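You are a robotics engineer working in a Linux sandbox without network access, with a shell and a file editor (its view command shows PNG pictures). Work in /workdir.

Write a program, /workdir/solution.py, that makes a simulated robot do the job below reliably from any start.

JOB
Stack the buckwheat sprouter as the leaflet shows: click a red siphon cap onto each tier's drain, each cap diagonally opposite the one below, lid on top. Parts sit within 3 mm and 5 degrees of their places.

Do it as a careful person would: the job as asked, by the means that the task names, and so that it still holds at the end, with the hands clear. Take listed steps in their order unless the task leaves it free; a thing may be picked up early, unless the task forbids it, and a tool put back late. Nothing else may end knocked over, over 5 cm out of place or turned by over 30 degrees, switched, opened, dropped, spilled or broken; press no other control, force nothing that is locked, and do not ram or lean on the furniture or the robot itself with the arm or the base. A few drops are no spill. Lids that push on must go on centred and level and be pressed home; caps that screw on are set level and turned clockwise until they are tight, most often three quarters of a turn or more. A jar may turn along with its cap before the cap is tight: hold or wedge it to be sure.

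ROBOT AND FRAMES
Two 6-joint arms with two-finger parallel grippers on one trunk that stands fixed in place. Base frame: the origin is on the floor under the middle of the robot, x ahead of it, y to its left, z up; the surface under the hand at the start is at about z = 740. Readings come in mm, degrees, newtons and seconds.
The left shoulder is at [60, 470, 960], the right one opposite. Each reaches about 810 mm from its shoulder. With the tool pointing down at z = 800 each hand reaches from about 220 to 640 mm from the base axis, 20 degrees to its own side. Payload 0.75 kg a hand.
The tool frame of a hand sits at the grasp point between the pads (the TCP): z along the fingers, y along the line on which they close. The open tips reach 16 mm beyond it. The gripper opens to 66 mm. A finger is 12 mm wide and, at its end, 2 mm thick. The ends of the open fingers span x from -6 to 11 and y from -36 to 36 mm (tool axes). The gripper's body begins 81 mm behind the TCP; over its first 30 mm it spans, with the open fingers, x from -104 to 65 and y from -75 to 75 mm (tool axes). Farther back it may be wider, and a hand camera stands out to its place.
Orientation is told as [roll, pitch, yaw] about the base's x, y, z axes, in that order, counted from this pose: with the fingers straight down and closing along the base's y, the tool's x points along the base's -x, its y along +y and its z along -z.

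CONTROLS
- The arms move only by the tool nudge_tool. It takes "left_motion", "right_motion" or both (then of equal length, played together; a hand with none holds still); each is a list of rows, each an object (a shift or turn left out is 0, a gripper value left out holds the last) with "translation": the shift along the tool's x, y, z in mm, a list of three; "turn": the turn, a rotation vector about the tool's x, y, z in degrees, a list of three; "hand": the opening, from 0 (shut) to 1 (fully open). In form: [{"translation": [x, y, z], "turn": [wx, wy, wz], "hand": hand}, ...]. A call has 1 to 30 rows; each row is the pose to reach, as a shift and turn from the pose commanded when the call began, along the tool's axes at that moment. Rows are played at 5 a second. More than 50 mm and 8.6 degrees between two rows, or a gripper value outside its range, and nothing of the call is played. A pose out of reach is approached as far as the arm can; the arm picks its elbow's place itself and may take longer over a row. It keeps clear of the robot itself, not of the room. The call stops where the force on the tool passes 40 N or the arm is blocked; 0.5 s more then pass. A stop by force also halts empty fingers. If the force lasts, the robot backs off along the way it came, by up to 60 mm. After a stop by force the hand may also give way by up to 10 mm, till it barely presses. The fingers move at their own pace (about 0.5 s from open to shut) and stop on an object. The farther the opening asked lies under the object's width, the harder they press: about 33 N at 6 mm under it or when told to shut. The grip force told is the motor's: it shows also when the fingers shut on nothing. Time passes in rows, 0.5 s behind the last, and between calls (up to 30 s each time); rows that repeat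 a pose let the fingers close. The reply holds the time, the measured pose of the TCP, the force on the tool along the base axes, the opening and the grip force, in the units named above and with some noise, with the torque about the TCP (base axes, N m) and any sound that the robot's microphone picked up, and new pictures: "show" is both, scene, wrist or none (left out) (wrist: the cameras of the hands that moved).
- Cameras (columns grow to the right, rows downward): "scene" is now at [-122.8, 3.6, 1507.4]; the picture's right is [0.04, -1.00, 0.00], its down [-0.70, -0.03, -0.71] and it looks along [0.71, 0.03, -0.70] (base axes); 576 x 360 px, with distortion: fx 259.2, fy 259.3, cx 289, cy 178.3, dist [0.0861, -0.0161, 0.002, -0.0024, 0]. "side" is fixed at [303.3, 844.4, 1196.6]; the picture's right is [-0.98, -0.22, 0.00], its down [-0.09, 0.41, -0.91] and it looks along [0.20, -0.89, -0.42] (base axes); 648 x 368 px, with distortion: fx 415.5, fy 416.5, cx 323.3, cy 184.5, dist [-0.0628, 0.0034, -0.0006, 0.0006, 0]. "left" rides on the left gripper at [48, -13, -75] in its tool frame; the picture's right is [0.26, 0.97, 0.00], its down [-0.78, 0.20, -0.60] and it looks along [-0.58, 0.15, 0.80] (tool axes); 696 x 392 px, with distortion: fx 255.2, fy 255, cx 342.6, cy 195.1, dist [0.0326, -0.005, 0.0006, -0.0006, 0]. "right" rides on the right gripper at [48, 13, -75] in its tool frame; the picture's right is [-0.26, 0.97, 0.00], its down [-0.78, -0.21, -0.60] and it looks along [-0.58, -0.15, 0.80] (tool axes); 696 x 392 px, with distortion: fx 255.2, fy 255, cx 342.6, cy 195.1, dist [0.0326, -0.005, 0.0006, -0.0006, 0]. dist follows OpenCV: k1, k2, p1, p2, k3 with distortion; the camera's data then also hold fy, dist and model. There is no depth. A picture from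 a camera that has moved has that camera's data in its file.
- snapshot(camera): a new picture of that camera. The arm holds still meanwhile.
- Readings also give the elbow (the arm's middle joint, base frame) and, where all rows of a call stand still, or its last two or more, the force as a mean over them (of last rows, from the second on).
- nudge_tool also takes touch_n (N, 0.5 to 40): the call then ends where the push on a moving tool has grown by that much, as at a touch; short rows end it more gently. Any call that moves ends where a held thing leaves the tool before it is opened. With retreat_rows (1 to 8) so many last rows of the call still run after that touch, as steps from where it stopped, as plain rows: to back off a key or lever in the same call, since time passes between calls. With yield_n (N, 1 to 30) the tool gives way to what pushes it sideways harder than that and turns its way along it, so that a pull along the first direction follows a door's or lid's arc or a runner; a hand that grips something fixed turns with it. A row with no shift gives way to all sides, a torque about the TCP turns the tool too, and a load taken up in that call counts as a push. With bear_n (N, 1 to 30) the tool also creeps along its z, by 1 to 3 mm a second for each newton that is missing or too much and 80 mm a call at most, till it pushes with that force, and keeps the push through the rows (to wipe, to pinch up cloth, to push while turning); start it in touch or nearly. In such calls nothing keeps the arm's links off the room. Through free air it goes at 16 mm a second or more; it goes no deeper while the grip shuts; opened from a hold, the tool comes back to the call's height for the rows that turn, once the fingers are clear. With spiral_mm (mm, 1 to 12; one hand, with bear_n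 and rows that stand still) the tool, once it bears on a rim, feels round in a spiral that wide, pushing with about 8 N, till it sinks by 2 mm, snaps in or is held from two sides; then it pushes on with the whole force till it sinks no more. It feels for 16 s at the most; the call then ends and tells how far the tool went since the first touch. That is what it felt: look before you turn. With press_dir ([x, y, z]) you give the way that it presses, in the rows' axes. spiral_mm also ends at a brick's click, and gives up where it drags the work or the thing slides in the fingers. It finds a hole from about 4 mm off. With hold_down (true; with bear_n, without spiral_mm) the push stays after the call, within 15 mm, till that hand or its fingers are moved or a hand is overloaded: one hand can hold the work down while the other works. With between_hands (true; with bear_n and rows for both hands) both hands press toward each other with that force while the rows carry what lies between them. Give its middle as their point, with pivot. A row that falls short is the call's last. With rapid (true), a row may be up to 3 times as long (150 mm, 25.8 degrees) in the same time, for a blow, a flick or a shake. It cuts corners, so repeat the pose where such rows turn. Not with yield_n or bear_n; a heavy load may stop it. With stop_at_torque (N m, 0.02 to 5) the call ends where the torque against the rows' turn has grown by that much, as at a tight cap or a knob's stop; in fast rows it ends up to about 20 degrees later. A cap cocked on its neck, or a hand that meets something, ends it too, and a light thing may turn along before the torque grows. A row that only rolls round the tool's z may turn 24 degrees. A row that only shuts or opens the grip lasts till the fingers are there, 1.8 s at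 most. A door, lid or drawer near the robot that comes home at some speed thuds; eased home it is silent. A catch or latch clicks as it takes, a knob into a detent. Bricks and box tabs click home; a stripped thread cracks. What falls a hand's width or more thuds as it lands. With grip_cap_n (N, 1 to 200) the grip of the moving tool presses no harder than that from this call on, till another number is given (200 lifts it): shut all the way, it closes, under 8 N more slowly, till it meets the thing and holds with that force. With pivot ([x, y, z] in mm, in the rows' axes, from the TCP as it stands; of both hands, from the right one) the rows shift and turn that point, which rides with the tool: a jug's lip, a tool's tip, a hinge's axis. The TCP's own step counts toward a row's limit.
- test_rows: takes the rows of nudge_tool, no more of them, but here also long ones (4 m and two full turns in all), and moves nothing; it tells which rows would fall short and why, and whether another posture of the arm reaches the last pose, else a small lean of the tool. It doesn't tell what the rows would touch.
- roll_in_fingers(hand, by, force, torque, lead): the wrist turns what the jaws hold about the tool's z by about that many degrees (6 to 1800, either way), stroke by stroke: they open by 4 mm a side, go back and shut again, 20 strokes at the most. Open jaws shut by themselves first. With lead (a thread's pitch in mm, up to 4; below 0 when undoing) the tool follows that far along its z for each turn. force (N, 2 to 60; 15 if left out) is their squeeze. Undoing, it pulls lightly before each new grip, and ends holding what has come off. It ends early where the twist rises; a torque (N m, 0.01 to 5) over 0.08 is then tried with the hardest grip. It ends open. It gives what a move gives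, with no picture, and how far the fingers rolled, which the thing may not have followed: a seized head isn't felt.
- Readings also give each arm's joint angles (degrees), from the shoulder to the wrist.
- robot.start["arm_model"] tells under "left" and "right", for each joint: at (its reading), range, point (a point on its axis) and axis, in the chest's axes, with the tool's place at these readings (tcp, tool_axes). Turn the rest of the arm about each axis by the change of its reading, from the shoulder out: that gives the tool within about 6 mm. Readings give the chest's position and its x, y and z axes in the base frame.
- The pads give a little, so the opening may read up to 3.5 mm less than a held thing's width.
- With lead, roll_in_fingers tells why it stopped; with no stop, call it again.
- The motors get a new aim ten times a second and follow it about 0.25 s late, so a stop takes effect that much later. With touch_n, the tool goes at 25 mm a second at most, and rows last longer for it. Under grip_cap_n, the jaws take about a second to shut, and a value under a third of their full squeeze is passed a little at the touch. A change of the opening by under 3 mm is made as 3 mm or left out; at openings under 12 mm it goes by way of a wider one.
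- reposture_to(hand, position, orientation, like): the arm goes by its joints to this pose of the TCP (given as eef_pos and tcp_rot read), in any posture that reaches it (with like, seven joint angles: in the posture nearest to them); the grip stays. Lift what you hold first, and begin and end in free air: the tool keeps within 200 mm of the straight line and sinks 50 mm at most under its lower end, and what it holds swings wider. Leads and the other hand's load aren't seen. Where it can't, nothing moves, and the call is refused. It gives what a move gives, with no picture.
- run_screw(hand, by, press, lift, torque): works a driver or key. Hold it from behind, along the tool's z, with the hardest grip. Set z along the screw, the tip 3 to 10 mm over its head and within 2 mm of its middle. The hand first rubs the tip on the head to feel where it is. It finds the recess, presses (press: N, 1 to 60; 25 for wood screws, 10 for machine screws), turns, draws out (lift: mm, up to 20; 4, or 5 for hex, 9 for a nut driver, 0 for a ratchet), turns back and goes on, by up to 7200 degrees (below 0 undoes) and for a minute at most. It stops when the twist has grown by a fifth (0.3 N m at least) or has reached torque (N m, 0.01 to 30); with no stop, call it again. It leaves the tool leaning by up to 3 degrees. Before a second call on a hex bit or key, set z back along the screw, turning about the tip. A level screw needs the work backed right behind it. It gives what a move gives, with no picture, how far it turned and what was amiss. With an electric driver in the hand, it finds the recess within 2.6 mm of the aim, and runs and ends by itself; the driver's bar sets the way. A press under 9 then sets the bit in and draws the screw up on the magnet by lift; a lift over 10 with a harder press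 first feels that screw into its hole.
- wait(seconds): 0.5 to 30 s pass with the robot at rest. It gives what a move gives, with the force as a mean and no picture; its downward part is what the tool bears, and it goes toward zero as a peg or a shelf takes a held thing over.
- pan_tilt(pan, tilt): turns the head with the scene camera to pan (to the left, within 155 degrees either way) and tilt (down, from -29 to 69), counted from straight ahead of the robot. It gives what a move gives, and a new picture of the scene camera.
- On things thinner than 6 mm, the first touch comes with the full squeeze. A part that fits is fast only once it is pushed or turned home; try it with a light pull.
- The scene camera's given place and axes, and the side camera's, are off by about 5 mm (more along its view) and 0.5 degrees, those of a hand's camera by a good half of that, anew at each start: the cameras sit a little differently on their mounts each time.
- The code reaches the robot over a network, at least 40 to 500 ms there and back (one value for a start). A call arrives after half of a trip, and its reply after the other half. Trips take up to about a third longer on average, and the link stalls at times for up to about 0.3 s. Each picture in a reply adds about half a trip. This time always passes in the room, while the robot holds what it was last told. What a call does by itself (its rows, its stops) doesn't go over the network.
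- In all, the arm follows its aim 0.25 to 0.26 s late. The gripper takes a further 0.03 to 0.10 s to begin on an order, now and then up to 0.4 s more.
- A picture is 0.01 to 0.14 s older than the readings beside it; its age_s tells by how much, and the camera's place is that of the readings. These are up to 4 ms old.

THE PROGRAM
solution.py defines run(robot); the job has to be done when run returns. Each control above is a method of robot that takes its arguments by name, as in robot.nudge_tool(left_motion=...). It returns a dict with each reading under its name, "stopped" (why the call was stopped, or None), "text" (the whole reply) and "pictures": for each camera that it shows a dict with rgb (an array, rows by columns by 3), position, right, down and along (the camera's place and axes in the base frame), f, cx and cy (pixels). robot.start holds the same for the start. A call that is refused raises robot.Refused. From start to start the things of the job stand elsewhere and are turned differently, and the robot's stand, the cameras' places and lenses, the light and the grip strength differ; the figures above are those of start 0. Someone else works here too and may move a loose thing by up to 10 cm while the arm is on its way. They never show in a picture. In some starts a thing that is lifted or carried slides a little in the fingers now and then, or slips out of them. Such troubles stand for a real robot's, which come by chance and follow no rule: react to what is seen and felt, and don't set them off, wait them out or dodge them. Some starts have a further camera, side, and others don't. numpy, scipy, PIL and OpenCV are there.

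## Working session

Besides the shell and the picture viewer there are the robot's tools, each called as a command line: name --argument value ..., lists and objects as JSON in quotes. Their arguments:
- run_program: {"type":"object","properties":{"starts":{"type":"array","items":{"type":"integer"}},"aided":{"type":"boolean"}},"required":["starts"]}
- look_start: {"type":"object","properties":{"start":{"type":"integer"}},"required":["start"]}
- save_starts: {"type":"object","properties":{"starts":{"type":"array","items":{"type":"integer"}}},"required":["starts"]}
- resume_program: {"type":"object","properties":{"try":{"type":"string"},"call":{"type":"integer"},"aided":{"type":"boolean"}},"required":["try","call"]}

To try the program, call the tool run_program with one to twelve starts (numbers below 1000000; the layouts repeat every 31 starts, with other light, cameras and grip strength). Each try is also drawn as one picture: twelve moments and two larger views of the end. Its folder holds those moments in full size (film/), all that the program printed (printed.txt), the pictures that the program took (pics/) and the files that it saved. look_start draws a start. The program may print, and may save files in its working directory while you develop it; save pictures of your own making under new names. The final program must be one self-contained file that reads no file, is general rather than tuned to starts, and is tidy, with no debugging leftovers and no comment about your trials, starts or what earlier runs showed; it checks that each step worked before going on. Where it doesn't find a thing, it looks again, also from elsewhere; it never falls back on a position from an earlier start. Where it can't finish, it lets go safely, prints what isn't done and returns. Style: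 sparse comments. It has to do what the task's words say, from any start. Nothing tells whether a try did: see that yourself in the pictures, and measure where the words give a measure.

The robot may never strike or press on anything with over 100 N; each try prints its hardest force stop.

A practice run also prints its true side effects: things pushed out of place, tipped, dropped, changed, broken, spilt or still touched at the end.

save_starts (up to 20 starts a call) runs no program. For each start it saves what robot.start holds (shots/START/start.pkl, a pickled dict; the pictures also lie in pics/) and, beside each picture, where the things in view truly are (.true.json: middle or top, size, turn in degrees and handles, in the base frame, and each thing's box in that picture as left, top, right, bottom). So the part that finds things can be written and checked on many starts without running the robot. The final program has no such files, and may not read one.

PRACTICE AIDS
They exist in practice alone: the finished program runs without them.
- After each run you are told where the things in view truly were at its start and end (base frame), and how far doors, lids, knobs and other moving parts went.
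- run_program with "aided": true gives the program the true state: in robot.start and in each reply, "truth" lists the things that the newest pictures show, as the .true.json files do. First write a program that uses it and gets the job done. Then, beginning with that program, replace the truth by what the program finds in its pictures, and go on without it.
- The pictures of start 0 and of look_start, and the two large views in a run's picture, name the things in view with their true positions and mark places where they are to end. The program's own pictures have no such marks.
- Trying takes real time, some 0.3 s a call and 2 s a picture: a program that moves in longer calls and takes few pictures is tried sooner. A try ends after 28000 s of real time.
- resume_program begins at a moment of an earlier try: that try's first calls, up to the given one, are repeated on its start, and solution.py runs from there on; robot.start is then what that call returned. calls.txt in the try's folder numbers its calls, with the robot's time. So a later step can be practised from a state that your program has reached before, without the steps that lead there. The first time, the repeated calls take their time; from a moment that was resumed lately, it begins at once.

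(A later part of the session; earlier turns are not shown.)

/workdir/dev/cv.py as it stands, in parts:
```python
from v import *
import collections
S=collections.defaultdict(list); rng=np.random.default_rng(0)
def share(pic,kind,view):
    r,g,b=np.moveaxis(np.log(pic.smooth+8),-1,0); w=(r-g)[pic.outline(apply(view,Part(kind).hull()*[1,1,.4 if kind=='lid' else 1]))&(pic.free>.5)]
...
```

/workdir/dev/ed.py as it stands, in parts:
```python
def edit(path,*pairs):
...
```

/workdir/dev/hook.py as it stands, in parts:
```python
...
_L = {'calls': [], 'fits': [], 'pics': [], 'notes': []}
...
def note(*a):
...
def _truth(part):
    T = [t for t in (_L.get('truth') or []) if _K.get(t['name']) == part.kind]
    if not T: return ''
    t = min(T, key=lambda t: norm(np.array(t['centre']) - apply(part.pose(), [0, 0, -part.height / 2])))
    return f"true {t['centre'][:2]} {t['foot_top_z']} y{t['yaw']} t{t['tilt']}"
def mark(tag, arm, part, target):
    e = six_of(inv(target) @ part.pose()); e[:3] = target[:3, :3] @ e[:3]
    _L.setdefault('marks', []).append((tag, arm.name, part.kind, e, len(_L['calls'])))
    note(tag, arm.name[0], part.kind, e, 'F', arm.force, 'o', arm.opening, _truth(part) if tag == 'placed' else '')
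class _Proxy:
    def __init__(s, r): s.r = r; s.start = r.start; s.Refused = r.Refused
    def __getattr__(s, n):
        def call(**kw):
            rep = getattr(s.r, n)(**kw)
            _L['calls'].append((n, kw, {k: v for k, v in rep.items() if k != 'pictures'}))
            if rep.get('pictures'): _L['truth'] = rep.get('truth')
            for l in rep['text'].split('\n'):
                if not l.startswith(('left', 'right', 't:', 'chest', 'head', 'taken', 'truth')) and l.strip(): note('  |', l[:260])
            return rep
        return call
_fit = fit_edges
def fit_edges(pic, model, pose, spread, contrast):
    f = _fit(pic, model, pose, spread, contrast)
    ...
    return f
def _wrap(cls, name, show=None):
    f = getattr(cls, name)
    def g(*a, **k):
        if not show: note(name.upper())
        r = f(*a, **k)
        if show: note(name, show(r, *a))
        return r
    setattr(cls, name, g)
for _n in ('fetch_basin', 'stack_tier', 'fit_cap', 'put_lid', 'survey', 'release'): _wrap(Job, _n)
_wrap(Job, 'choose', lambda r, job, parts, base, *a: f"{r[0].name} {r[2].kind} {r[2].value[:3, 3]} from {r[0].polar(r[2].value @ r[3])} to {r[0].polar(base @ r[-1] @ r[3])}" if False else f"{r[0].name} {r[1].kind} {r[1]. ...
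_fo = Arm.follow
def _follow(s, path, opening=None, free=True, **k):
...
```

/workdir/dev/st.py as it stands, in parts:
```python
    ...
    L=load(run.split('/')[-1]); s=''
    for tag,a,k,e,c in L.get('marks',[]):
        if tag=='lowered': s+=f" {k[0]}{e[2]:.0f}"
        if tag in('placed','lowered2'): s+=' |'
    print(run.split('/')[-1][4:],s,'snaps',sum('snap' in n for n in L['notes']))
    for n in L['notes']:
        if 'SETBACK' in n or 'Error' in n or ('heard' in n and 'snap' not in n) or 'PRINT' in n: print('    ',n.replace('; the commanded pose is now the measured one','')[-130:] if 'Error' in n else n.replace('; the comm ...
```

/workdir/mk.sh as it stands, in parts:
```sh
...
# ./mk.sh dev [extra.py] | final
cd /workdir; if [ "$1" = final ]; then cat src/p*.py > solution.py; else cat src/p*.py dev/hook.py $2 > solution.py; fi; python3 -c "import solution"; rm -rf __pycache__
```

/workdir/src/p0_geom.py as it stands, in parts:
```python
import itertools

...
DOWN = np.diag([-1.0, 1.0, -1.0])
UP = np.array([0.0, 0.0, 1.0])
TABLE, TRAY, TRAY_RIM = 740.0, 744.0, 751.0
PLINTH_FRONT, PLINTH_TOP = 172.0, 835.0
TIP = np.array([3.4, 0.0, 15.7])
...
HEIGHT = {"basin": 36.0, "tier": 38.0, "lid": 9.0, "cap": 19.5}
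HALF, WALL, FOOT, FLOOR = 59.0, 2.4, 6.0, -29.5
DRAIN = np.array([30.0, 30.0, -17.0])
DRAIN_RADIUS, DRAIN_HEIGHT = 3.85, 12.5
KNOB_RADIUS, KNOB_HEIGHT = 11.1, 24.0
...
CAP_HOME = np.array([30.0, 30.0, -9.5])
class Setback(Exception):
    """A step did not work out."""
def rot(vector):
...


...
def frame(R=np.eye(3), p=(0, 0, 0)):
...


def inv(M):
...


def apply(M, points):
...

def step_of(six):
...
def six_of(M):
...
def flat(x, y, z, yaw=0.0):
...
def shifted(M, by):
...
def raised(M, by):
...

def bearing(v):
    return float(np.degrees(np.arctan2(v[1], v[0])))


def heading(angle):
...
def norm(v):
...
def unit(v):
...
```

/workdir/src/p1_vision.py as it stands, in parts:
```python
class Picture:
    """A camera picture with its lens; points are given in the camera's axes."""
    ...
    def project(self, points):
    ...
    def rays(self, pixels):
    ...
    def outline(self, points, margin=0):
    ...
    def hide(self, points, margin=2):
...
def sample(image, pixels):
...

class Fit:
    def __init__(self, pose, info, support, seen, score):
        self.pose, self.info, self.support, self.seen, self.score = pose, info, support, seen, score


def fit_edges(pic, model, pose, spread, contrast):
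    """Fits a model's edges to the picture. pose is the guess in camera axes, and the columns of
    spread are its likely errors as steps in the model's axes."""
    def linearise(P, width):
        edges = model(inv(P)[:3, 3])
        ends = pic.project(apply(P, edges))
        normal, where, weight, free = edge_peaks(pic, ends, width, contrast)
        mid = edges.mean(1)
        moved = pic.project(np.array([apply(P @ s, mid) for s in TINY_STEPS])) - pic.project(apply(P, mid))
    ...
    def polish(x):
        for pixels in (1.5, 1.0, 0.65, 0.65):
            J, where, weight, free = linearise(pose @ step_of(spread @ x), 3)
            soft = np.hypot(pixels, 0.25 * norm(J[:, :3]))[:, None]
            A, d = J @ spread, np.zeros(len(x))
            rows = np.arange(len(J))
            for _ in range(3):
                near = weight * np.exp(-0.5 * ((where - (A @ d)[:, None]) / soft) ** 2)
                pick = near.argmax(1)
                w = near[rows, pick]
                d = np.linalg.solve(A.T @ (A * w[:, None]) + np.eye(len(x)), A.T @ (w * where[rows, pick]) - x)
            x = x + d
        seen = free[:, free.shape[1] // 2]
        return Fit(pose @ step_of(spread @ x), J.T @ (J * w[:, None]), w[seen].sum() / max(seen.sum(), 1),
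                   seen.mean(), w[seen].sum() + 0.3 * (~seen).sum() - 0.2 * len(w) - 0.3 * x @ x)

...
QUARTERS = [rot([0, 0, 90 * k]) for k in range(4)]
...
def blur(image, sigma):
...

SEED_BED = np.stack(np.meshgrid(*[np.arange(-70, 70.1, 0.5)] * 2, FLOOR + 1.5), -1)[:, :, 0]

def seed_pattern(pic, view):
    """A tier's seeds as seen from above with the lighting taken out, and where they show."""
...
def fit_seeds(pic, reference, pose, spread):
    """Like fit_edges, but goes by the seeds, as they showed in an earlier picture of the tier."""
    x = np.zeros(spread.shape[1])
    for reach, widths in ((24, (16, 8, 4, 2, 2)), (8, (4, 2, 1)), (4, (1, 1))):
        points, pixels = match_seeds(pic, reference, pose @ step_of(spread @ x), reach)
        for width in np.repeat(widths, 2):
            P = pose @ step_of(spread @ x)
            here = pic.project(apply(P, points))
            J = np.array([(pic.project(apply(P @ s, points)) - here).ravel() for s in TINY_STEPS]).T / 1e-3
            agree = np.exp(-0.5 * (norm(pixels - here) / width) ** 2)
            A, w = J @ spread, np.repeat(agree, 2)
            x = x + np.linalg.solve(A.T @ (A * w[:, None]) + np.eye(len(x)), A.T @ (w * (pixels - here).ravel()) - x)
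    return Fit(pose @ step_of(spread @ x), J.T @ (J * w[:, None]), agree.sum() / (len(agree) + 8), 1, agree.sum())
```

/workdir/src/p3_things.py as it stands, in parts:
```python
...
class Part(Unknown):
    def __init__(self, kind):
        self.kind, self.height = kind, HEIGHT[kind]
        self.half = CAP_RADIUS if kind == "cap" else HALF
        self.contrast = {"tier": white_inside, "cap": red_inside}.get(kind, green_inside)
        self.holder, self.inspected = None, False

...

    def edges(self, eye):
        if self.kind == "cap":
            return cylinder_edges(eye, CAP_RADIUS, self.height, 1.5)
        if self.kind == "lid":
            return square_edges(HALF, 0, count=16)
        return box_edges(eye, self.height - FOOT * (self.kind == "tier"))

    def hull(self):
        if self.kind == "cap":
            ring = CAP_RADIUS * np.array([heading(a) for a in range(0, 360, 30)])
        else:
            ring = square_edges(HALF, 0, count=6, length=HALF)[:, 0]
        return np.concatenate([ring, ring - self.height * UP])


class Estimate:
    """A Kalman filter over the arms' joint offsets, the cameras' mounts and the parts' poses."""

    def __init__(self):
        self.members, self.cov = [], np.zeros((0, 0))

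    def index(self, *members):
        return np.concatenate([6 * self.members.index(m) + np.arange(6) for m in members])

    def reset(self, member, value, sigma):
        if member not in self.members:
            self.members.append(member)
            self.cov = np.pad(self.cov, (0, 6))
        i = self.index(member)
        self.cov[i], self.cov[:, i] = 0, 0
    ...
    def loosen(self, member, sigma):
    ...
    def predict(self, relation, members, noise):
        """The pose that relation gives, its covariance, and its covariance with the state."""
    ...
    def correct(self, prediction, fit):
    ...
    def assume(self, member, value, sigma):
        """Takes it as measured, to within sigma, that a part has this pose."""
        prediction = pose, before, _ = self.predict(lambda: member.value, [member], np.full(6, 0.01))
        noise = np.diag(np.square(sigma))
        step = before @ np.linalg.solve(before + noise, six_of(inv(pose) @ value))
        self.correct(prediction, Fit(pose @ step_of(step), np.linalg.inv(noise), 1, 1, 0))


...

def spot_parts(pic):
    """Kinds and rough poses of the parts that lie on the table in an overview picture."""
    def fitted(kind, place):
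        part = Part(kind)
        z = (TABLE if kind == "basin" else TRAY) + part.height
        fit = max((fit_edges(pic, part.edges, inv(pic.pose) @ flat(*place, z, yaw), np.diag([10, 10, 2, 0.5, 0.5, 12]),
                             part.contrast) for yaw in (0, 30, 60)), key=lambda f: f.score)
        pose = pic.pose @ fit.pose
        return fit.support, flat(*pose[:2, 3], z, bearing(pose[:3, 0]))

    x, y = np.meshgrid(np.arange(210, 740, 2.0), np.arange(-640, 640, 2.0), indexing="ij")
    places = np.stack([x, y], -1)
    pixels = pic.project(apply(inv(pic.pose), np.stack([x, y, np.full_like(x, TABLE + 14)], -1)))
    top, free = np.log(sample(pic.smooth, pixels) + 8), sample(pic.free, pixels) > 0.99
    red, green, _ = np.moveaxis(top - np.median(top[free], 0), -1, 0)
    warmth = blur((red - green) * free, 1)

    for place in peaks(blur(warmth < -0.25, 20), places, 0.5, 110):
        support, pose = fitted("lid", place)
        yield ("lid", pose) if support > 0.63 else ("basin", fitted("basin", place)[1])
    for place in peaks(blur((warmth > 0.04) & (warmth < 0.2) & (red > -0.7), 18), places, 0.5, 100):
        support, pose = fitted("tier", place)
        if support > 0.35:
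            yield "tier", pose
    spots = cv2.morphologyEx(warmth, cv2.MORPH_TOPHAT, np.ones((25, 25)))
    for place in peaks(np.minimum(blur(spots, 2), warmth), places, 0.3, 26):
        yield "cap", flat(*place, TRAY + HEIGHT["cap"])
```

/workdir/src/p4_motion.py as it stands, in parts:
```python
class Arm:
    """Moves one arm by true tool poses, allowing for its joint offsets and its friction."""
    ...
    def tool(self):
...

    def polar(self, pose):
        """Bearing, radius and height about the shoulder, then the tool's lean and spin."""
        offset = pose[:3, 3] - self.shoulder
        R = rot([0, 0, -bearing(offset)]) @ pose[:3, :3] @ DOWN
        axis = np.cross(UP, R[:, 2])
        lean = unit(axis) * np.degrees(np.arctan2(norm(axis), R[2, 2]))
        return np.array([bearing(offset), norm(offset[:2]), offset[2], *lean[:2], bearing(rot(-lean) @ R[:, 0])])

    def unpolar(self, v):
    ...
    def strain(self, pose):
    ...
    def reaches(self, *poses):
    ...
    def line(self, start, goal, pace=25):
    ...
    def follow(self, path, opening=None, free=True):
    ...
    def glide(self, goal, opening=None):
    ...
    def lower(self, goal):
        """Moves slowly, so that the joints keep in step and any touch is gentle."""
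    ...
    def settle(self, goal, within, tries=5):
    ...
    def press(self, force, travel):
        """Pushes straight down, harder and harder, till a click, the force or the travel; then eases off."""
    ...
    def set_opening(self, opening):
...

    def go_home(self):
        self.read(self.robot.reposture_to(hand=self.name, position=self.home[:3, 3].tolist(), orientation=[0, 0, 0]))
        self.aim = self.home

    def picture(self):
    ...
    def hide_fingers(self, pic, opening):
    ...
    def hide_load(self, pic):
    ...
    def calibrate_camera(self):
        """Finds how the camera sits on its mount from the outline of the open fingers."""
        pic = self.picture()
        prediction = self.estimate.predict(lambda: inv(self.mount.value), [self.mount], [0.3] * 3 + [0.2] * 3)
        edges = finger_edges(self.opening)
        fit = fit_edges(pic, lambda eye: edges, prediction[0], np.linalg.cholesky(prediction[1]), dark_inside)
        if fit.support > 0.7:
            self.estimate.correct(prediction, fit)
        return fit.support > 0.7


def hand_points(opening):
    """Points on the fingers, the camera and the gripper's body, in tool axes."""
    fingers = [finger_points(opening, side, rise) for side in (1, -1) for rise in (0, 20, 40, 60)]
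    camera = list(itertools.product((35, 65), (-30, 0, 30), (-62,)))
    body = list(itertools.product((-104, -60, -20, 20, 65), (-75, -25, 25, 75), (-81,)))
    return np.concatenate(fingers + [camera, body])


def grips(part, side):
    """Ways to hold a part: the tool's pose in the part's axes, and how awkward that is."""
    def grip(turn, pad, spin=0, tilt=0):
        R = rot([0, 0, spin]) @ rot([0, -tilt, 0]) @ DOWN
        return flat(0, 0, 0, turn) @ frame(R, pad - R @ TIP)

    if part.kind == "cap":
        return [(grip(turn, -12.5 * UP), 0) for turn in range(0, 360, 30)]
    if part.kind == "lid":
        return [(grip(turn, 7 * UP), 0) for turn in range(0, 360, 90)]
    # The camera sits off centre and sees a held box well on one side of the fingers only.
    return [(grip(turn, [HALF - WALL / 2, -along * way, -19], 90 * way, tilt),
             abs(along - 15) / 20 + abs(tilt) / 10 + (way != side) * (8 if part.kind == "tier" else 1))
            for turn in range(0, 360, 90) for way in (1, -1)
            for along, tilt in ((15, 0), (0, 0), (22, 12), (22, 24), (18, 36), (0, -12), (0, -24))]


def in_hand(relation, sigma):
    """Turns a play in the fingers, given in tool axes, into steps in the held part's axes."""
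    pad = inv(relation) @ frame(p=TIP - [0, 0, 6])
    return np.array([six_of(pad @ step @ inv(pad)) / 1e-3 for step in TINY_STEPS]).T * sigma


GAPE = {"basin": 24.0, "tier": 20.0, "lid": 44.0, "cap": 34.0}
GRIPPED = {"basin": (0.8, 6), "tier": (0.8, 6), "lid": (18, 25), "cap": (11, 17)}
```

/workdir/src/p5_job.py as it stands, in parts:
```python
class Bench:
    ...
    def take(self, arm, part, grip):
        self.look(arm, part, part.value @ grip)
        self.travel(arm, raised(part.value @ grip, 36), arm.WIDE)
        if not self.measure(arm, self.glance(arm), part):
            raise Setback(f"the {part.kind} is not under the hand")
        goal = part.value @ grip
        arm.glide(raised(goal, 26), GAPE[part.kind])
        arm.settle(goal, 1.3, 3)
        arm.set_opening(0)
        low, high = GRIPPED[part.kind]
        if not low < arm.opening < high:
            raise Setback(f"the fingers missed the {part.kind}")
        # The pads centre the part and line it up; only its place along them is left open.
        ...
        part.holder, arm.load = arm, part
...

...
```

```bash
cd /workdir && cp -r src /tmp/src_v1 && cd dev && cat > /tmp/e.py <<'E'
from ed import edit
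edit('src/p0_geom.py','def bearing(v):','''def lean_of(M):
    return float(np.degrees(np.arccos(np.clip(M[2, 2], -1, 1))))


def bearing(v):''','PLINTH_FRONT, PLINTH_TOP = 172.0, 835.0','PLINTH_FRONT, PLINTH_TOP, TABLE_BACK = 172.0, 835.0, 700.0')
edit('src/p1_vision.py','FLOOR + 1.5','FLOOR',
('class Fit:','def fit_edges'),'''Fit = collections.namedtuple("Fit", "pose info support seen score surprise", defaults=(1, 1, 0, 0))


''',
'- 0.3 * x @ x)','- 0.3 * x @ x, norm(x))',
'''    return Fit(pose @ step_of(spread @ x), J.T @ (J * w[:, None]), agree.sum() / (len(agree) + 8), 1, agree.sum())''',
'''    return Fit(pose @ step_of(spread @ x), J.T @ (J * w[:, None]), agree.sum() / (len(agree) + 15), surprise=norm(x))


def tint(pic, points):
    """How much redder than green the picture is at these points."""
    red, green, _ = np.log(sample(pic.smooth, pic.project(points)).mean(0) + 8)
    return red - green


def drain_corner(pic, view):
    """The quarter turn that puts a tier's drain where the picture shows it, or None."""
    patch = list(itertools.product((-1.5, 0, 1.5), (-1.5, 0, 1.5), (-1, -3)))
    fits = [fit_edges(pic, drain_edges, view @ frame(quarter, quarter @ DRAIN), np.diag([1.5, 1.5, 1, 0.3, 0.3, 0]),
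                      dark_green_inside) for quarter in QUARTERS]
    tints = np.array([tint(pic, apply(fit.pose, patch)) for fit in fits])
    k = tints.argmin()
    return QUARTERS[k] if fits[k].support > 0.3 and tints[k] < np.median(tints) - 0.2 else None


def red_mask(pic):
    red = (np.log(pic.smooth + 8) @ [1, -1.6, 0.6] > 0.3) & (pic.free > 0.5)
    return cv2.morphologyEx(red.astype(np.uint8), cv2.MORPH_OPEN, np.ones((3, 3)))


def red_share(pic, points):
    inside = pic.outline(points) & (pic.free > 0.5)
    return red_mask(pic)[inside].sum() / max(inside.sum(), 30)


def red_spots(pic):
    _, _, stats, middles = cv2.connectedComponentsWithStats(red_mask(pic))
    return middles[1:][stats[1:, cv2.CC_STAT_AREA] > 80]''')
edit('src/p0_geom.py','import itertools','import collections\nimport itertools')
edit('src/p3_things.py','self.holder, self.inspected = None, False','self.holder, self.seeds, self.inspected = None, None, False',
'    def edges(self, eye):','''    def middle(self):
        return apply(self.pose(), -self.height / 2 * UP)

    def edges(self, eye):''',
'''        return np.concatenate([ring, ring - self.height * UP])
''','''        return np.concatenate([ring, ring - self.height * UP])

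    def fit_outline(self, pic, pose, spread):
        return fit_edges(pic, self.edges, pose, spread, self.contrast)

    def fit(self, pic, pose, spread):
        if self.seeds is not None:
            return fit_seeds(pic, self.seeds, pose, spread)
        fit = self.fit_outline(pic, pose, spread)
        mistaken = fit.seen < 0.1 or self.kind == "tier" and drain_corner(pic, fit.pose) is None \\
            or self.kind == "cap" and red_share(pic, apply(fit.pose, self.hull())) < 0.6
        return fit._replace(support=0) if mistaken else fit

    def learn_seeds(self, pic, view):
        pattern, shown = seed_pattern(pic, view)
        self.seeds = pattern if self.seeds is None else np.where(shown, pattern, self.seeds)
''',
'np.linalg.inv(noise), 1, 1, 0))','np.linalg.inv(noise)))',
'def spot_parts(pic):','def spot_parts(pic, with_basin):',
'if support > 0.63 else','if support > 0.63 or not with_basin else')
open('/workdir/src/p3_things.py','a').write('''

def cap_posture(pics, middle):
    """The pose of a cap that stands, lies or is upside down at about this place, from several pictures of it."""
    cap, ring = Part("cap"), np.array([heading(a) for a in range(0, 360, 30)])

    def rate(pic, pose):
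        fit = cap.fit_outline(pic, inv(pic.pose) @ pose, np.diag([3, 3, 3, 2, 2, 0]))
        eye, score = inv(fit.pose)[:3, 3], fit.support
        for z, hollow in ((0, -1), (-cap.height, 1)):
            if hollow * unit(eye - z * UP)[2] < -0.3:
                bore, edge = (sample(pic.smooth, pic.project(apply(fit.pose, r * ring + z * UP)))[:, 0] for r in (2, 6))
                score += hollow * np.clip(np.log(np.median(edge) / bore.mean()) - 0.1, -0.1, 0.1)
        return score

    turns = [np.eye(3), DOWN] + [rot([0, 0, a]) @ rot([0, 90, 0]) for a in range(0, 360, 10)]
    poses = [frame(R, middle + cap.height / 2 * R[:, 2]) for R in turns]
    return max(poses, key=lambda pose: np.mean([rate(pic, pose) for pic in pics]) + 0.03 * pose[2, 2])


def cap_height(pic, view):
    """How far above its home a cap stands on a tier's drain; infinite where there is none."""
    for quarter in QUARTERS:
        if quarter[:, 0] @ inv(view)[:3, 3] > HALF:
            wall = np.array(list(itertools.product([HALF], (-HALF, HALF), (0, FLOOR))))
            pic.hide(apply(view, wall @ quarter.T), 4)
    home = view @ frame(p=CAP_HOME)
    fit = Part("cap").fit(pic, home, np.diag([0.3, 0.3, 4, 0.5, 0.5, 0]))
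    return (inv(home) @ fit.pose)[2, 3] if fit.support > 0.35 else np.inf
''')
edit('src/p4_motion.py',('    if part.kind == "cap":\n        return [(grip(turn, -12.5','def in_hand'),'''    if part.kind in ("cap", "lid"):
        pad, turns = (-12.5 * UP, range(0, 360, 30)) if part.kind == "cap" else (7 * UP, range(0, 360, 90))
        return [(grip(turn, pad, 0, tilt), abs(tilt) / 2) for turn in turns for tilt in (0, 15, -15)]
    # The camera sits off centre and sees into a held box well on one side of the fingers only.
    return [(grip(turn, [HALF - WALL / 2, -along * way, -19], 90 * way, tilt),
             along / 20 + abs(tilt) / 10 + (way != side) * (8 if part.kind == "tier" else 0))
            for turn in range(0, 360, 90) for way in (1, -1)
            for along, tilt in ((0, 0), (0, 12), (0, 24), (20, 24), (18, 36), (0, -12), (0, -24))]


''',
'''    def go_home(self):''','''    def holds(self, part):
        low, high = GRIPPED[part.kind]
        return low < self.opening < high

    def go_home(self):''',
('        if fit.support > 0.7:\n','def hand_points'),'''        if fit.support < 0.7:
            return False
        self.estimate.correct(prediction, fit)
        return True


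''')
E
PYTHONPATH=. python3 /tmp/e.py
cat > ../src/p5_bench.py <<'E'


class Bench:
    """The two arms and what they know of the parts: moving about, looking and searching."""

    FIT_NOISE = [0.3, 0.3, 0.5, 0.25, 0.25, 0.15]
    SUPPORT = {"basin": 0.27, "tier": 0.35, "lid": 0.45, "cap": 0.45}
    ROUGH = [12, 12, 2, 0.2, 0.2, 4]

    def __init__(self, robot):
        self.robot, self.estimate = robot, Estimate()
        self.arms = [Arm(robot, name, self.estimate) for name in ("left", "right")]
        self.wanted = {"basin": 1, "tier": 3, "cap": 3, "lid": 1}
        self.loose, self.top, self.active = [], None, None

    def others(self, part=None):
        return [other for other in self.loose + [self.top] if other and other is not part and not other.holder]

    def ground(self, place):
        """The height at which a cap comes to rest at this place."""
        inside = [box for box in self.others() if box.kind != "cap"
                  and np.abs(apply(inv(box.value), [*place[:2], box.value[2, 3]])[:2]).max() < HALF]
        return max((box.value[2, 3] + FLOOR * (box.kind != "lid") for box in inside), default=(TABLE + TRAY) / 2)

    def lift_needed(self, points, margin, grasped=None):
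        """How far these points must rise to clear everything by the margin. A grasp may reach into trays and boxes."""
        x, _, z = points.T
        lift = (np.where(x < PLINTH_FRONT + margin, PLINTH_TOP, TABLE - 5 if grasped else TRAY_RIM) - z).max()
        for part in self.others(grasped):
            pose = frame(p=part.middle() + part.height / 2 * UP) if part.kind == "cap" else part.value
            local = apply(inv(pose), points)
            out = np.abs(local[:, :2]).max(1)
            top = np.where(out < part.half + margin, 0, -np.inf)
            if part.kind == "lid":
                top[out < KNOB_RADIUS + margin] = KNOB_HEIGHT
            elif part.kind != "cap" and grasped:
                top[out < HALF - WALL - margin] = FLOOR - 5
            lift = max(lift, (top - local[:, 2]).max())
        return lift + margin

    def park(self):
        if self.active:
            self.travel(self.active, raised(self.active.home, -20))
            self.active.go_home()
            self.active = None

    def travel(self, arm, goal, opening=Arm.WIDE):
        """Moves over whatever stands in the way; the other arm is parked first."""
        if self.active is not arm:
            self.park()
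            self.active = arm
        bulk, start = arm.bulk(), arm.tool()
        track = [start] + arm.line(start, goal)
        heights = np.array([p[2, 3] + max(0, self.lift_needed(apply(p, bulk), 16)) for p in track])
        heights[1:-1] = np.maximum.reduce([heights[:-2], heights[1:-1], heights[2:]])
        heights = np.minimum(np.maximum.accumulate(heights), np.maximum.accumulate(heights[::-1])[::-1])
        path = [start]
        for pose in [raised(p, z - p[2, 3]) for p, z in zip(track, heights)] + [goal]:
            if not np.allclose(pose, path[-1], atol=1e-3):
                path += arm.line(path[-1], pose)
        arm.follow(path[1:] or [goal], None if arm.load else opening)

    def over(self, arm, place, spin=0):
        """A tool pose at this place, leaning outward where it is far away."""
        v = arm.polar(frame(DOWN, place))
        return arm.unpolar([*v[:3], 0, -np.clip((v[1] - 580) / 4, 0, 35), spin])

    def nearest_arm(self, part):
        return min(self.arms, key=lambda arm: norm(arm.shoulder - part.middle()) - 80 * (arm is self.active))

    def viewpoints(self, arm, part, near):
        """Tool poses, turned like near and not far from it, from which the part shows well."""
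        lens = arm.lens
        lens.free[:] = 1
        arm.hide_fingers(lens, arm.opening if arm.load else arm.WIDE)
        arm.hide_load(lens)
        across = np.arange(-180, 181, 20.0)
        shifts = np.array(list(itertools.product(across, across, np.arange(30, 170, 20.0))))
        marks = part.hull()
        marks = apply(inv(near @ arm.mount.value), apply(part.value, marks[:len(marks) // 2]) - shifts[:, None])
        shown = sample(blur(lens.free, 25 if part.kind == "cap" else 8) ** 2, lens.project(marks)).mean(1)
        cost = 0.002 * norm(marks).mean(1) + 0.001 * norm(shifts) - 1.3 * shown
        bulk, used = arm.bulk(), []
        for shift in shifts[np.argsort(cost)[:900]]:
            pose = shifted(near, shift)
            points = apply(pose, bulk)
            sight = np.linspace(part.value[:3, 3], (pose @ arm.mount.value)[:3, 3], 30)[1:]
            if all(norm(shift - other) > 45 for other in used) and points[:, 0].max() < TABLE_BACK \
                    and max(self.lift_needed(points, 16), self.lift_needed(sight, 3, part)) <= 0 and arm.reaches(pose):
                used.append(shift)
                yield pose

    def candidates(self, pic, part):
        """The two poses within a hand's width at which the part's outline fits the picture best."""
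        free = part is not self.top
        spread = np.diag([14, 14, 12, 6, 6, 12] if free else [14, 14, 1, 0.3, 0.3, 8])
        steps = [(x, y, 0, yaw) for x, y in itertools.product(range(-80, 81, 40), repeat=2)
                 for yaw in ((0, 30, -30) if free and max(abs(x), abs(y)) < 80 else (0,))]
        fits = [part.fit_outline(pic, inv(pic.pose) @ part.value @ flat(*step), spread) for step in steps]
        taken, found = [other.value for other in self.others(part)], []
        for fit in sorted(fits, key=lambda fit: -fit.score):
            pose = pic.pose @ fit.pose
            if fit.seen > 0.4 and all(norm((pose - other)[:3, 3]) > 10 for other in taken + found):
                found.append(pose)
        return found[:2]

    def measure(self, arm, pic, part):
        """Updates the estimate from the picture, allowing that the part has shifted. False where it doesn't show."""
        def attempt(method=part.fit):
            guess = estimate.predict(view, [arm.offsets, arm.mount, part], self.FIT_NOISE)
            return method(pic, guess[0], np.linalg.cholesky(guess[1])), guess, estimate.cov.copy(), part.value

        def view():
            return inv(arm.eye()) @ part.pose()

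        def better(old, new):
            margin = 1.3 if old[0].surprise < 5 else 0.9
            return new if new[0].support > max(enough, margin * old[0].support) and new[0].seen > 0.7 * old[0].seen else old

        estimate, enough = self.estimate, self.SUPPORT[part.kind]
        play = in_hand(part.value, [4, 0.5, 4, 1, 6, 1]) if part.holder else \
            [12, 12, 0.5, 0.1, 0.1, 8] if part is self.top else [12, 12, 4, 3, 3, 8]
        best = attempt()
        estimate.loosen(part, play)
        best = better(best, attempt())
        if best[0].support < 1.35 * enough and not part.holder and part.kind != "cap":
            for pose in self.candidates(pic, part):
                estimate.reset(part, pose, play)
                best = better(best, attempt())
        fit, guess, estimate.cov, part.value = best
        if fit.support < enough:
            return False
        estimate.correct(guess, fit)
        if part.kind == "tier" and not part.holder:
            if part.seeds is None:
                estimate.turn(part, drain_corner(pic, fit.pose))
            else:
                fit, guess, _, _ = attempt(part.fit_outline)
                estimate.correct(guess, fit)
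            part.learn_seeds(pic, view())
        return True

    def glance(self, arm):
        """Takes a picture with the hand's camera and checks in it how the load sits."""
        pic, load = arm.picture(), arm.load
        arm.hide_fingers(pic, arm.opening)
        if load:
            self.estimate.loosen(load, in_hand(load.value, [0.4, 0.1, 0.4, 0.3, 0.4, 0.2]))
            if not arm.holds(load) or load.kind != "basin" and not self.measure(arm, pic, load):
                raise Setback(f"the {load.kind} does not sit in the fingers")
            arm.hide_load(pic)
        return pic

    def sight(self, arm, part, near):
        """Measures the part from a good viewpoint or two; returns the picture, or None where it isn't found."""
        for pose in itertools.islice(self.viewpoints(arm, part, near), 2):
            self.travel(arm, pose)
            pic = self.glance(arm)
            if self.measure(arm, pic, part):
                return pic
        return None

    def look(self, arm, part, near=None):
        pic = self.sight(arm, part, self.over(arm, part.value[:3, 3]) if near is None else near)
        if pic is None:
            part.inspected = False
            raise Setback(f"the {part.kind} is not where it was")
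        return pic

    def find_cap(self, arm, cap):
        """Looks at a cap from two sides to see where and how it lies."""
        def places(pic):
            eye = pic.pose[:3, 3]
            for ray in (pic.pose[:3, :3] @ pic.rays(spot)[0] for spot in red_spots(pic)):
                track = (eye + ray * (z - eye[2]) / min(ray[2], -0.1) for z in np.arange(eye[2] - 60, TABLE, -1.0))
                place = next(p for p in track if p[2] < self.ground(p) + cap.height / 2)
                if all(norm(place - other.middle()) > 18 for other in self.others(cap) if other.kind == "cap"):
                    yield place

        pics = []
        for spin in (-45, 45, 0, 90, -90):
            for pose in itertools.islice(self.viewpoints(arm, cap, self.over(arm, cap.middle(), spin)), 1):
                self.travel(arm, pose)
                pic = self.glance(arm)
                place = min(places(pic), key=lambda p: norm(p - cap.middle()), default=None)
                if place is not None and norm((place - cap.middle())[:2]) < (25 if pics else 150):
                    cap.value = frame(p=place + cap.height / 2 * UP)
                    pics.append(pic)
            if len(pics) > 1:
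                self.estimate.reset(cap, cap_posture(pics, cap.middle()), [3, 3, 3, 0.2, 0.2, 0.2])
                if self.measure(arm, pics[-1], cap):
                    return True
                pics.pop()
        return False

    def inspect(self, part):
        """Has a close look at a loose part, and forgets it if it isn't there."""
        arm, part.seeds = self.nearest_arm(part), None
        if part.kind == "cap":
            part.inspected = self.find_cap(arm, part)
        else:
            part.inspected = any(self.sight(arm, part, self.over(arm, part.value[:3, 3], spin)) for spin in (0, 60))
        if not part.inspected:
            self.loose.remove(part)

    def survey(self, pic=None):
        """Adds the parts that an overview shows and that aren't known yet."""
        if pic is None:
            self.park()
            pic = Picture(self.robot.pan_tilt(pan=0, tilt=50)["pictures"]["scene"])
        if self.top:
            rim = apply(self.top.value, self.top.hull())
            pic.hide(apply(inv(pic.pose), np.r_[rim, rim * [1, 1, 0] + TABLE * UP]), 4)
        for kind, pose in spot_parts(pic, self.top is None):
            known = [part for part in self.loose if part.kind == kind]
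            if self.wanted[kind] and all(norm((pose - part.value)[:2, 3]) > part.half + 20 for part in known):
                self.loose.append(self.estimate.reset(Part(kind), pose, self.ROUGH))

    def searches(self, kind):
        """Looks for missing parts: with the head, inside the tiers, then from above with the hands."""
        yield
        yield self.survey()
        for tier in self.others() if kind == "cap" else []:
            if tier.kind == "tier":
                yield self.loose.append(self.estimate.reset(Part(kind), raised(tier.value, CAP_HOME[2]), self.ROUGH))
        for arm, y, spin in itertools.product(self.arms, (350, 120), (70, -70)):
            self.travel(arm, self.over(arm, [330, y * arm.side, TABLE + 220], spin))
            yield self.survey(self.glance(arm))

    def parts(self, kind):
        """The loose parts of a kind; if any lie on top of something else, only those."""
        for _ in self.searches(kind):
            for part in sorted(self.loose, key=lambda p: self.nearest_arm(p) is not self.active):
                if part.kind == kind and not part.inspected:
                    self.inspect(part)
            found = [part for part in self.loose if part.kind == kind]
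            if len(found) >= self.wanted[kind]:
                break
        if not found:
            raise Setback(f"no {kind} is in sight")
        return [part for part in found if part.middle()[2] > TRAY + part.height / 2 + 6] or found
E
cat > ../src/p6_hands.py <<'E'


class Handling(Bench):
    """Taking parts, putting them down and righting fallen caps."""

    def free_spots(self, part, x, gap):
        """Places on the bare strip of table in front of the trays with room for the part, roomiest if none has."""
        spots = np.array([[x, y, TABLE] for y in range(-300, 301, 20)])
        others = np.concatenate([apply(other.value, other.hull()) for other in self.others(part)] + [np.zeros((1, 3))])
        room = np.abs(spots[:, None, :2] - others[:, :2]).max(2).min(1) - part.half
        return spots[room >= min(gap, room.max())]

    def suits(self, arm, part, pose):
        """Whether the hand can get to this pose and open there."""
        return self.lift_needed(apply(pose, hand_points(GAPE[part.kind])), 2, part) <= 0 \
            and arm.reaches(pose, raised(pose, 50))

    def easiest(self, ways):
        """Of ways given as (awkwardness, arm, part, grip, place), the easiest that can be done, or None."""
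        def effort(way):
            awkward, arm, part, grip, place = way
            return awkward + arm.strain(part.pose() @ grip) + arm.strain(place @ grip)

        for _, arm, part, grip, place in sorted(ways, key=effort)[:2000]:
            if (part.holder or self.suits(arm, part, part.value @ grip)) and self.suits(arm, part, place @ grip):
                return arm, part, grip, place
        return None

    def ways(self, parts, places):
        return [(awkward, arm, part, grip, place) for part, arm in itertools.product(parts, self.arms)
                for grip, awkward in grips(part, arm.side) for place in places]

    def take(self, arm, part, grip):
        def above(height):
            return shifted(part.value @ grip, height * (part.value[:3, 2] if lean_of(part.value) < 45 else UP))

        part.inspected = False
        before = part.middle()
        self.look(arm, part, above(0))
        if norm(part.middle() - before) > 10 and not self.suits(arm, part, above(0)):
            raise Setback(f"the {part.kind} has moved")
        self.travel(arm, above(36))
        if not self.measure(arm, self.glance(arm), part):
            raise Setback(f"the {part.kind} is not under the hand")
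        goal = above(0)
        arm.glide(above(26), GAPE[part.kind])
        arm.settle(goal, 1.3, 3)
        arm.set_opening(0)
        if not arm.holds(part):
            arm.set_opening(GAPE[part.kind])
            raise Setback(f"the fingers missed the {part.kind}")
        # The pads centre the part and line it up; only its place along them is left open.
        relation = step_of(six_of(inv(arm.tool()) @ goal) * [1, 0, 1, 0, 1, 0]) @ inv(grip)
        self.estimate.reset(part, relation, in_hand(relation, [1, 0.4, 1, 0.7, 0.8, 0.5]))
        part.holder, arm.load = arm, part
        arm.glide(raised(goal, 30))
        self.glance(arm)

    def release(self, arm):
        part = arm.load
        self.estimate.reset(part, part.pose(), [3, 3, 3, 2, 2, 2])
        part.holder, arm.load = None, None
        arm.set_opening(arm.opening + (7 if part.kind == "cap" else 14))
        arm.glide(raised(arm.tool(), 40))

    def put_down(self, arm, place):
        """Sets the load on the table, turned like place."""
        def goal(above):
            return raised(place @ inv(part.value), TABLE + above - apply(place, part.hull())[:, 2].min())

        part = arm.load
        self.travel(arm, goal(30))
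        arm.glide(goal(12))
        arm.lower(goal(-1.5))
        self.release(arm)

    def rests(self, part, x=265, gap=35):
        spots = self.free_spots(part, x, gap + 60 * (part.kind == "cap"))
        return [frame(quarter, spot + part.height * UP) for spot in spots for quarter in QUARTERS]

    def unload(self, arm):
        """Puts aside what the hand holds, or notes where it must have fallen."""
        part = arm.load
        arm.set_opening(0)
        if arm.holds(part):
            self.travel(arm, raised(arm.tool(), 10))
            with contextlib.suppress(Setback):
                self.glance(arm)
            way = self.easiest([(0, arm, part, inv(part.value), place) for place in self.rests(part)])
            if way is None:
                raise Setback(f"there is no room to put the {part.kind} down")
            self.put_down(arm, way[-1])
        else:
            pose = part.pose()
            level = flat(*pose[:3, 3], bearing(pose[:3, 0]))
            drop = self.lift_needed(apply(level, part.hull() * [0.3, 0.3, 1]), 0) - 8
            self.estimate.reset(part, raised(level, min(drop, 0)), [12, 12, 5, 3, 3, 8])
            part.holder, arm.load = None, None

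    def turn_cap(self, cap):
        """Takes a fallen cap with the hand leaning toward its closed end and sets it down leaning the other way.
        Where the hand can't lean so, the cap is first laid down the right way round."""
        def hand(middle, way, lean, flip):
            R = rot([0, 0, way]) @ rot([0, lean, 0]) @ rot([0, 0, flip]) @ DOWN
            return frame(R, middle - R @ (TIP - 3 * UP))

        lying = lean_of(cap.value) < 135
        spots, ways = self.free_spots(cap, 290, 110)[::2] + cap.height / 2 * UP, []
        for arm, flip, spot in itertools.product(self.arms, (0, 180), spots):
            there, back = (42, -36) if flip else (36, -42)
            inward = bearing(arm.shoulder - spot)
            for way in [bearing(cap.value[:3, 2])] if lying else range(0, 360, 45):
                for awkward, first, last, turns in ((0, there, back, range(0, 360, 30)), (20, 0, 0, (inward,)),
                                                    (25, -20, -20, (inward,))):
                    grip = inv(cap.value) @ hand(cap.middle(), way, first, flip)
                    ways += [(awkward, arm, cap, grip, hand(spot, turn, last, flip) @ inv(grip)) for turn in turns]
        way = self.easiest(ways)
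        if way is None:
            raise Setback("no hand can get at the fallen cap")
        self.carry(*way)

    def carry(self, arm, part, grip, place):
        self.take(arm, part, grip)
        self.put_down(arm, place)
E
cat > ../src/p7_job.py <<'E'


class Job(Handling):
    """The steps of the leaflet. The stack is built where both hands can reach it."""

    SITE = 305.0

    def get_ready(self):
        for arm in self.arms:
            arm.go_home()
        self.survey()
        for arm in self.arms:
            for x, y in ((300, 120), (300, 200), (280, 50)):
                self.travel(arm, flat(x, y * arm.side, TABLE + 110, -70 * arm.side) @ frame(DOWN))
                if arm.calibrate_camera():
                    break
            mine = sorted((part for part in self.loose if part.middle()[1] * arm.side > 0 and part.kind != "basin"),
                          key=lambda part: (part.kind == "cap", norm(part.middle() - arm.shoulder)))
            # Seeing one part from several sides tells the arm's joint offsets.
            for part, spin in itertools.product(mine[:1], (0, 60, -60)):
                part.inspected |= bool(self.sight(arm, part, self.over(arm, part.value[:3, 3], spin)))
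            for part in mine[1:]:
                self.inspect(part)

    def choose(self, parts, seats):
        """The easiest way to bring one of the parts to one of these seats on the stack."""
        way = self.easiest(self.ways(parts, [self.top.value @ seat for seat in seats]))
        if way:
            return *way[:3], inv(self.top.value) @ way[3]
        shoulder = min((arm.shoulder for arm in self.arms), key=lambda place: norm(place - self.top.middle()))
        way = self.easiest([(awkward + norm(way[-1][:3, 3] - shoulder) / 5, *way)
                            for awkward, *way in self.ways(parts[:1], self.rests(parts[0]))])
        if way:
            self.carry(*way)
        raise Setback(f"no hand can bring the {parts[0].kind} to the stack")

    def add_to_stack(self, part, z):
        level = flat(*part.value[:2, 3], z, bearing(part.value[:3, 0]))
        self.estimate.assume(part, level, [30, 30, 0.5, 0.1, 0.1, 30])
        self.loose.remove(part)
        self.wanted[part.kind] -= 1
        self.top = part

    def fetch_basin(self):
        basin = self.parts("basin")[0]
        sites = sorted(self.rests(basin, self.SITE, 15), key=lambda place: abs(place[1, 3]))[:4]
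        way = self.easiest(self.ways([basin], sites))
        if way is None:
            raise Setback("no hand can reach the basin")
        self.carry(*way)
        self.look(self.active, basin)
        self.add_to_stack(basin, TABLE + basin.height)

    def seats(self, kind):
        """Where the next tier or the lid may sit on the stack. A half turn puts a drain opposite the one below."""
        turns = [180] if kind == self.top.kind else range(0, 360, 90)
        return [flat(0, 0, HEIGHT[kind] - FOOT, turn) for turn in turns]

    def seated(self, part):
        misses = [six_of(inv(self.top.value @ seat) @ part.pose()) for seat in self.seats(part.kind)]
        return any(norm(m[:2]) < 12 and abs(m[2]) < 4.2 and norm(m[3:5]) < 1.8 and abs(m[5]) < 5 for m in misses)

    def next_tier(self, tiers):
        """The tier and the seat that make this and the later tiers and caps easiest to reach."""
        def effort(tier, level, seat):
            place = self.top.value @ seat @ flat(0, 0, level * (tier.height - FOOT), 180 * level)
            cap = max(arm.strain(self.over(arm, apply(place, CAP_HOME))) for arm in self.arms)
            return cap + min(awkward + arm.strain(tier.value @ grip) + arm.strain(place @ grip)
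                             for awkward, arm, _, grip, _ in self.ways([tier], [place]))

        def total(plan):
            order, k = plan
            return norm(order[0].middle() - self.top.middle()) / 30 * (self.top.kind == "basin") \
                + sum(efforts[tier, level, k] for level, tier in enumerate(order))

        seats = self.seats("tier")
        efforts = {(tier, level, k): effort(tier, level, seat)
                   for tier in tiers for level in range(len(tiers)) for k, seat in enumerate(seats)}
        order, k = min(itertools.product(itertools.permutations(tiers), range(len(seats))), key=total)
        return order[:1], [seats[k]]

    def nest(self, arm, part, grip, seat):
        def goal(above):
            return raised(self.top.value @ seat @ inv(part.value), above)

        self.take(arm, part, grip)
        for _ in range(4):
            self.look(arm, self.top, goal(0))
            self.travel(arm, goal(FOOT + 17))
            self.glance(arm)
            arm.settle(goal(FOOT + 4), 0.8)
            arm.lower(goal(-2))
            self.glance(arm)
            if self.seated(part):
                break
        self.release(arm)
        for spin in (0, 45):
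            self.look(arm, part, self.over(arm, part.value[:3, 3], spin))
            if self.seated(part):
                return part
        raise Setback(f"the {part.kind} does not sit down in the stack")

    def stack(self, kind):
        parts = self.parts(kind)
        part = next((part for part in parts if self.seated(part)), None)
        if part is None:
            plan = self.next_tier(parts) if kind == "tier" else (parts, self.seats(kind))
            part = self.nest(*self.choose(*plan))
        self.add_to_stack(part, self.top.value[2, 3] + part.height - FOOT)
        for arm in self.arms:
            arm.clicked = False

    def sight_drain(self, arm):
        tier, pic = self.top, self.glance(arm)
        self.measure(arm, pic, tier)
        self.estimate.loosen(tier, [1, 1, 0, 0, 0, 0])
        guess = self.estimate.predict(lambda: inv(arm.eye()) @ tier.value @ frame(p=DRAIN),
                                      [arm.offsets, arm.mount, tier], np.full(6, 0.1))
        fit = fit_edges(pic, drain_edges, guess[0], np.linalg.cholesky(guess[1]), dark_green_inside)
        if fit.support > 0.35 and fit.seen > 0.4:
            self.estimate.correct(guess, fit)

    def set_cap(self, arm, cap, grip, seat):
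        def goal(above):
            return raised(self.top.value @ seat @ inv(cap.value), above)

        def sinks_to(above, within):
            arm.lower(goal(above))
            return arm.clicked or arm.tool()[2, 3] < goal(above + within)[2, 3]

        self.take(arm, cap, grip)
        for _ in range(6):
            self.look(arm, self.top, goal(0))
            self.travel(arm, goal(50))
            self.sight_drain(arm)
            arm.settle(goal(DRAIN_HEIGHT + 4), 0.6)
            if sinks_to(5, 4) and sinks_to(0, 6):
                arm.press(28, arm.tool()[2, 3] - goal(-3)[2, 3])
                return self.release(arm)
        raise Setback("the cap does not find the drain")

    def cap_on_drain(self):
        arm = self.nearest_arm(self.top)
        pic = self.look(arm, self.top)
        return cap_height(pic, inv(arm.eye()) @ self.top.value) < 5

    def push_cap(self):
        """Presses a cap that stands on the drain with the shut fingertips."""
        arm, place = self.nearest_arm(self.top), apply(self.top.value, CAP_HOME)
        R = self.over(arm, place)[:3, :3]
        on_cap = frame(R, place - R @ TIP)
        self.travel(arm, raised(on_cap, 30), 0)
        arm.settle(raised(on_cap, 8), 1)
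        arm.lower(on_cap)
        arm.press(35, 5)
        arm.glide(raised(on_cap, 30))

    def fit_cap(self):
        def at_drain():
            place = apply(self.top.value, DRAIN)
            return [cap for cap in self.loose if cap.kind == "cap" and norm((cap.middle() - place)[:2]) < 20]

        if not (at_drain() and self.cap_on_drain()):
            for _ in range(6):
                caps = self.parts("cap")
                fallen = [cap for cap in caps if lean_of(cap.value) > 45]
                if not fallen:
                    break
                self.turn_cap(fallen[0])
            else:
                raise Setback("a fallen cap will not stand up")
            self.set_cap(*self.choose(caps, [flat(*CAP_HOME, turn) for turn in range(0, 360, 30)]))
        for pushes in range(3):
            if not self.cap_on_drain():
                raise Setback("the cap is not on the drain")
            if any(arm.clicked for arm in self.arms):
                break
            if pushes == 2:
                print("A cap was pressed down on its drain, but no click was heard.")
            else:
                self.push_cap()
        self.loose = [part for part in self.loose if part not in at_drain()]
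        self.wanted["cap"] -= 1

    def recover(self):
        """Gets the working hand empty and clear."""
        arm = self.active
        if arm and arm.load:
            self.unload(arm)
        if arm:
            self.travel(arm, raised(arm.tool(), 5), None)
        self.park()

    def persist(self, step, *arguments, tries=7):
        for attempt in range(tries):
            try:
                if attempt:
                    self.recover()
                return step(*arguments)
            except (Setback, self.robot.Refused) as trouble:
                reason = str(trouble)
        raise Setback(reason)


def run(robot):
    job = Job(robot)
    steps = [("finding the parts", job.get_ready), ("basin", job.fetch_basin)]
    for level in ("lowest", "middle", "top"):
        steps += [(f"{level} tier", job.stack, "tier"), (f"{level} cap", job.fit_cap)]
    steps.append(("lid", job.stack, "lid"))
    try:
        while steps:
            job.persist(*steps[0][1:])
            steps.pop(0)
        print("The sprouter is stacked.")
    except Setback as trouble:
        print(f"Not done: {', '.join(step[0] for step in steps)} ({trouble}).")
    try:
        job.persist(job.recover, tries=3)
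    except Setback as trouble:
        print(f"The hands are not clear ({trouble}).")
E
rm ../src/p5_job.py; cat > /tmp/e.py <<'E'
from ed import edit
edit('src/p0_geom.py','import collections\n','import collections\nimport contextlib\n')
edit('src/p4_motion.py','    def polar(self, pose):','''    def bulk(self):
        """Points on the hand and its load, in tool axes."""
        if not self.load:
            return hand_points(self.WIDE)
        hull = self.load.hull()
        return np.concatenate([hand_points(self.opening), apply(self.load.value, np.r_[hull, hull * [0.5, 0.5, 1]])])

    def polar(self, pose):''')
edit('dev/hook.py',("for _n in ('fetch_basin'","_fo = Arm.follow"),'''for _n in ('fetch_basin', 'stack', 'fit_cap', 'survey', 'release', 'turn_cap', 'unload', 'push_cap', 'candidates'): _wrap(Job, _n)
_wrap(Job, 'easiest', lambda r, *a: r and f"{r[0].name} {r[1].kind} {r[1].middle()} from {r[0].polar(r[1].pose() @ r[2]).round()} to {r[0].polar(r[3] @ r[2]).round()}")
_wrap(Job, 'inspect', lambda r, job, p: f"{p.kind} {p.inspected} {p.middle()} lean {lean_of(p.value):.0f} ax {bearing(p.value[:3, 2]):.0f} {_truth(p)}")
def _seat(r, job, p):
    m = min((six_of(inv(job.top.value @ s) @ p.pose()) for s in job.seats(p.kind)), key=norm)
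    if norm(m[:2]) < 60: _L.setdefault('marks', []).append(f"{p.kind[0] if p.holder else '='}{m[2]:.0f}{'' if r else '!'}")
    return f"{r} {m} {_truth(p)}"
_wrap(Job, 'seated', _seat)
def _low(r, arm, goal):
    if arm.load and arm.load.kind == 'cap': _L.setdefault('marks', []).append(f"c{arm.load.pose()[2, 3] - apply(_L['job'].top.value, CAP_HOME)[2]:.0f}")
    return f"{arm.tool()[:3, 3] - goal[:3, 3]} F {arm.force}"
_wrap(Arm, 'lower', _low)
_ch = cap_height
def cap_height(*a):
    r = _ch(*a); note('cap_height', round(r, 1)); _L.setdefault('marks', []).append(f"={r:.0f}"); return r
''',
("def mark(","class _Proxy"),'',
("_fit = fit_edges\n","def _wrap"),'''def _logfit(pic, f, pose, spread, edges, kind, held, text):
    if not hasattr(pic, 'no'):
        pic.no = len(_L['pics']); _L['pics'].append(dict(rgb=pic.rgb, focal=pic.focal, centre=pic.centre, dist=pic.dist, pose=pic.pose))
    if text: note(f"  fit{len(_L['fits'])} {kind}{'*' * held} {text} sup {f.support:.2f} seen {f.seen:.2f} chi {f.surprise:.1f}", six_of(inv(pose) @ f.pose))
    _L['fits'].append(dict(pic=pic.no, call=len(_L['calls']), guess=pose, pose=f.pose, spread=spread, info=f.info, edges=edges, free=np.packbits(pic.free > .5), support=f.support, seen=f.seen, kind=kind, held=held))
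_pf = Part.fit
def _partfit(s, pic, pose, spread):
    f = _pf(s, pic, pose, spread); g = _L['fits'][-1] if _L['fits'] else None
    quiet = g and g['pic'] == getattr(pic, 'no', -1) and np.allclose(g['guess'], pose) and f.support < g['support'] + .07
    _logfit(pic, f, pose, spread, s.edges(inv(f.pose)[:3, 3]), s.kind, bool(s.holder), '' if quiet else 'e' if s.seeds is None else 's'); return f
Part.fit = _partfit
_cp = cap_posture
def cap_posture(pics, middle):
    r = _cp(pics, middle); k = len(_L['fits'])
    for pic in pics:
        v = inv(pic.pose) @ r; _logfit(pic, Fit(v, None), v, None, Part('cap').edges(inv(v)[:3, 3]), 'posture', False, '')
    _L.setdefault('postures', []).append((list(range(k, len(_L['fits']))), middle, r, _L.get('truth'))); return r
''',
"return f\"true {t['centre'][:2]} {t['foot_top_z']} y{t['yaw']} t{t['tilt']}\"","return f\"true {t['centre']} y{t['yaw']} t{t['tilt']}\"")
edit('dev/st.py',("    for tag,a,k,e,c","    print(run"),"    s=' '.join(L.get('marks',[]))\n","if 'SETBACK' in n or","if 'SETBACK' in n or 'PUSH' in n or 'TURN_' in n or 'FAULT' in n or")
E
PYTHONPATH=. python3 /tmp/e.py; cd ..; ./mk.sh dev
```

```text
(no output)
```

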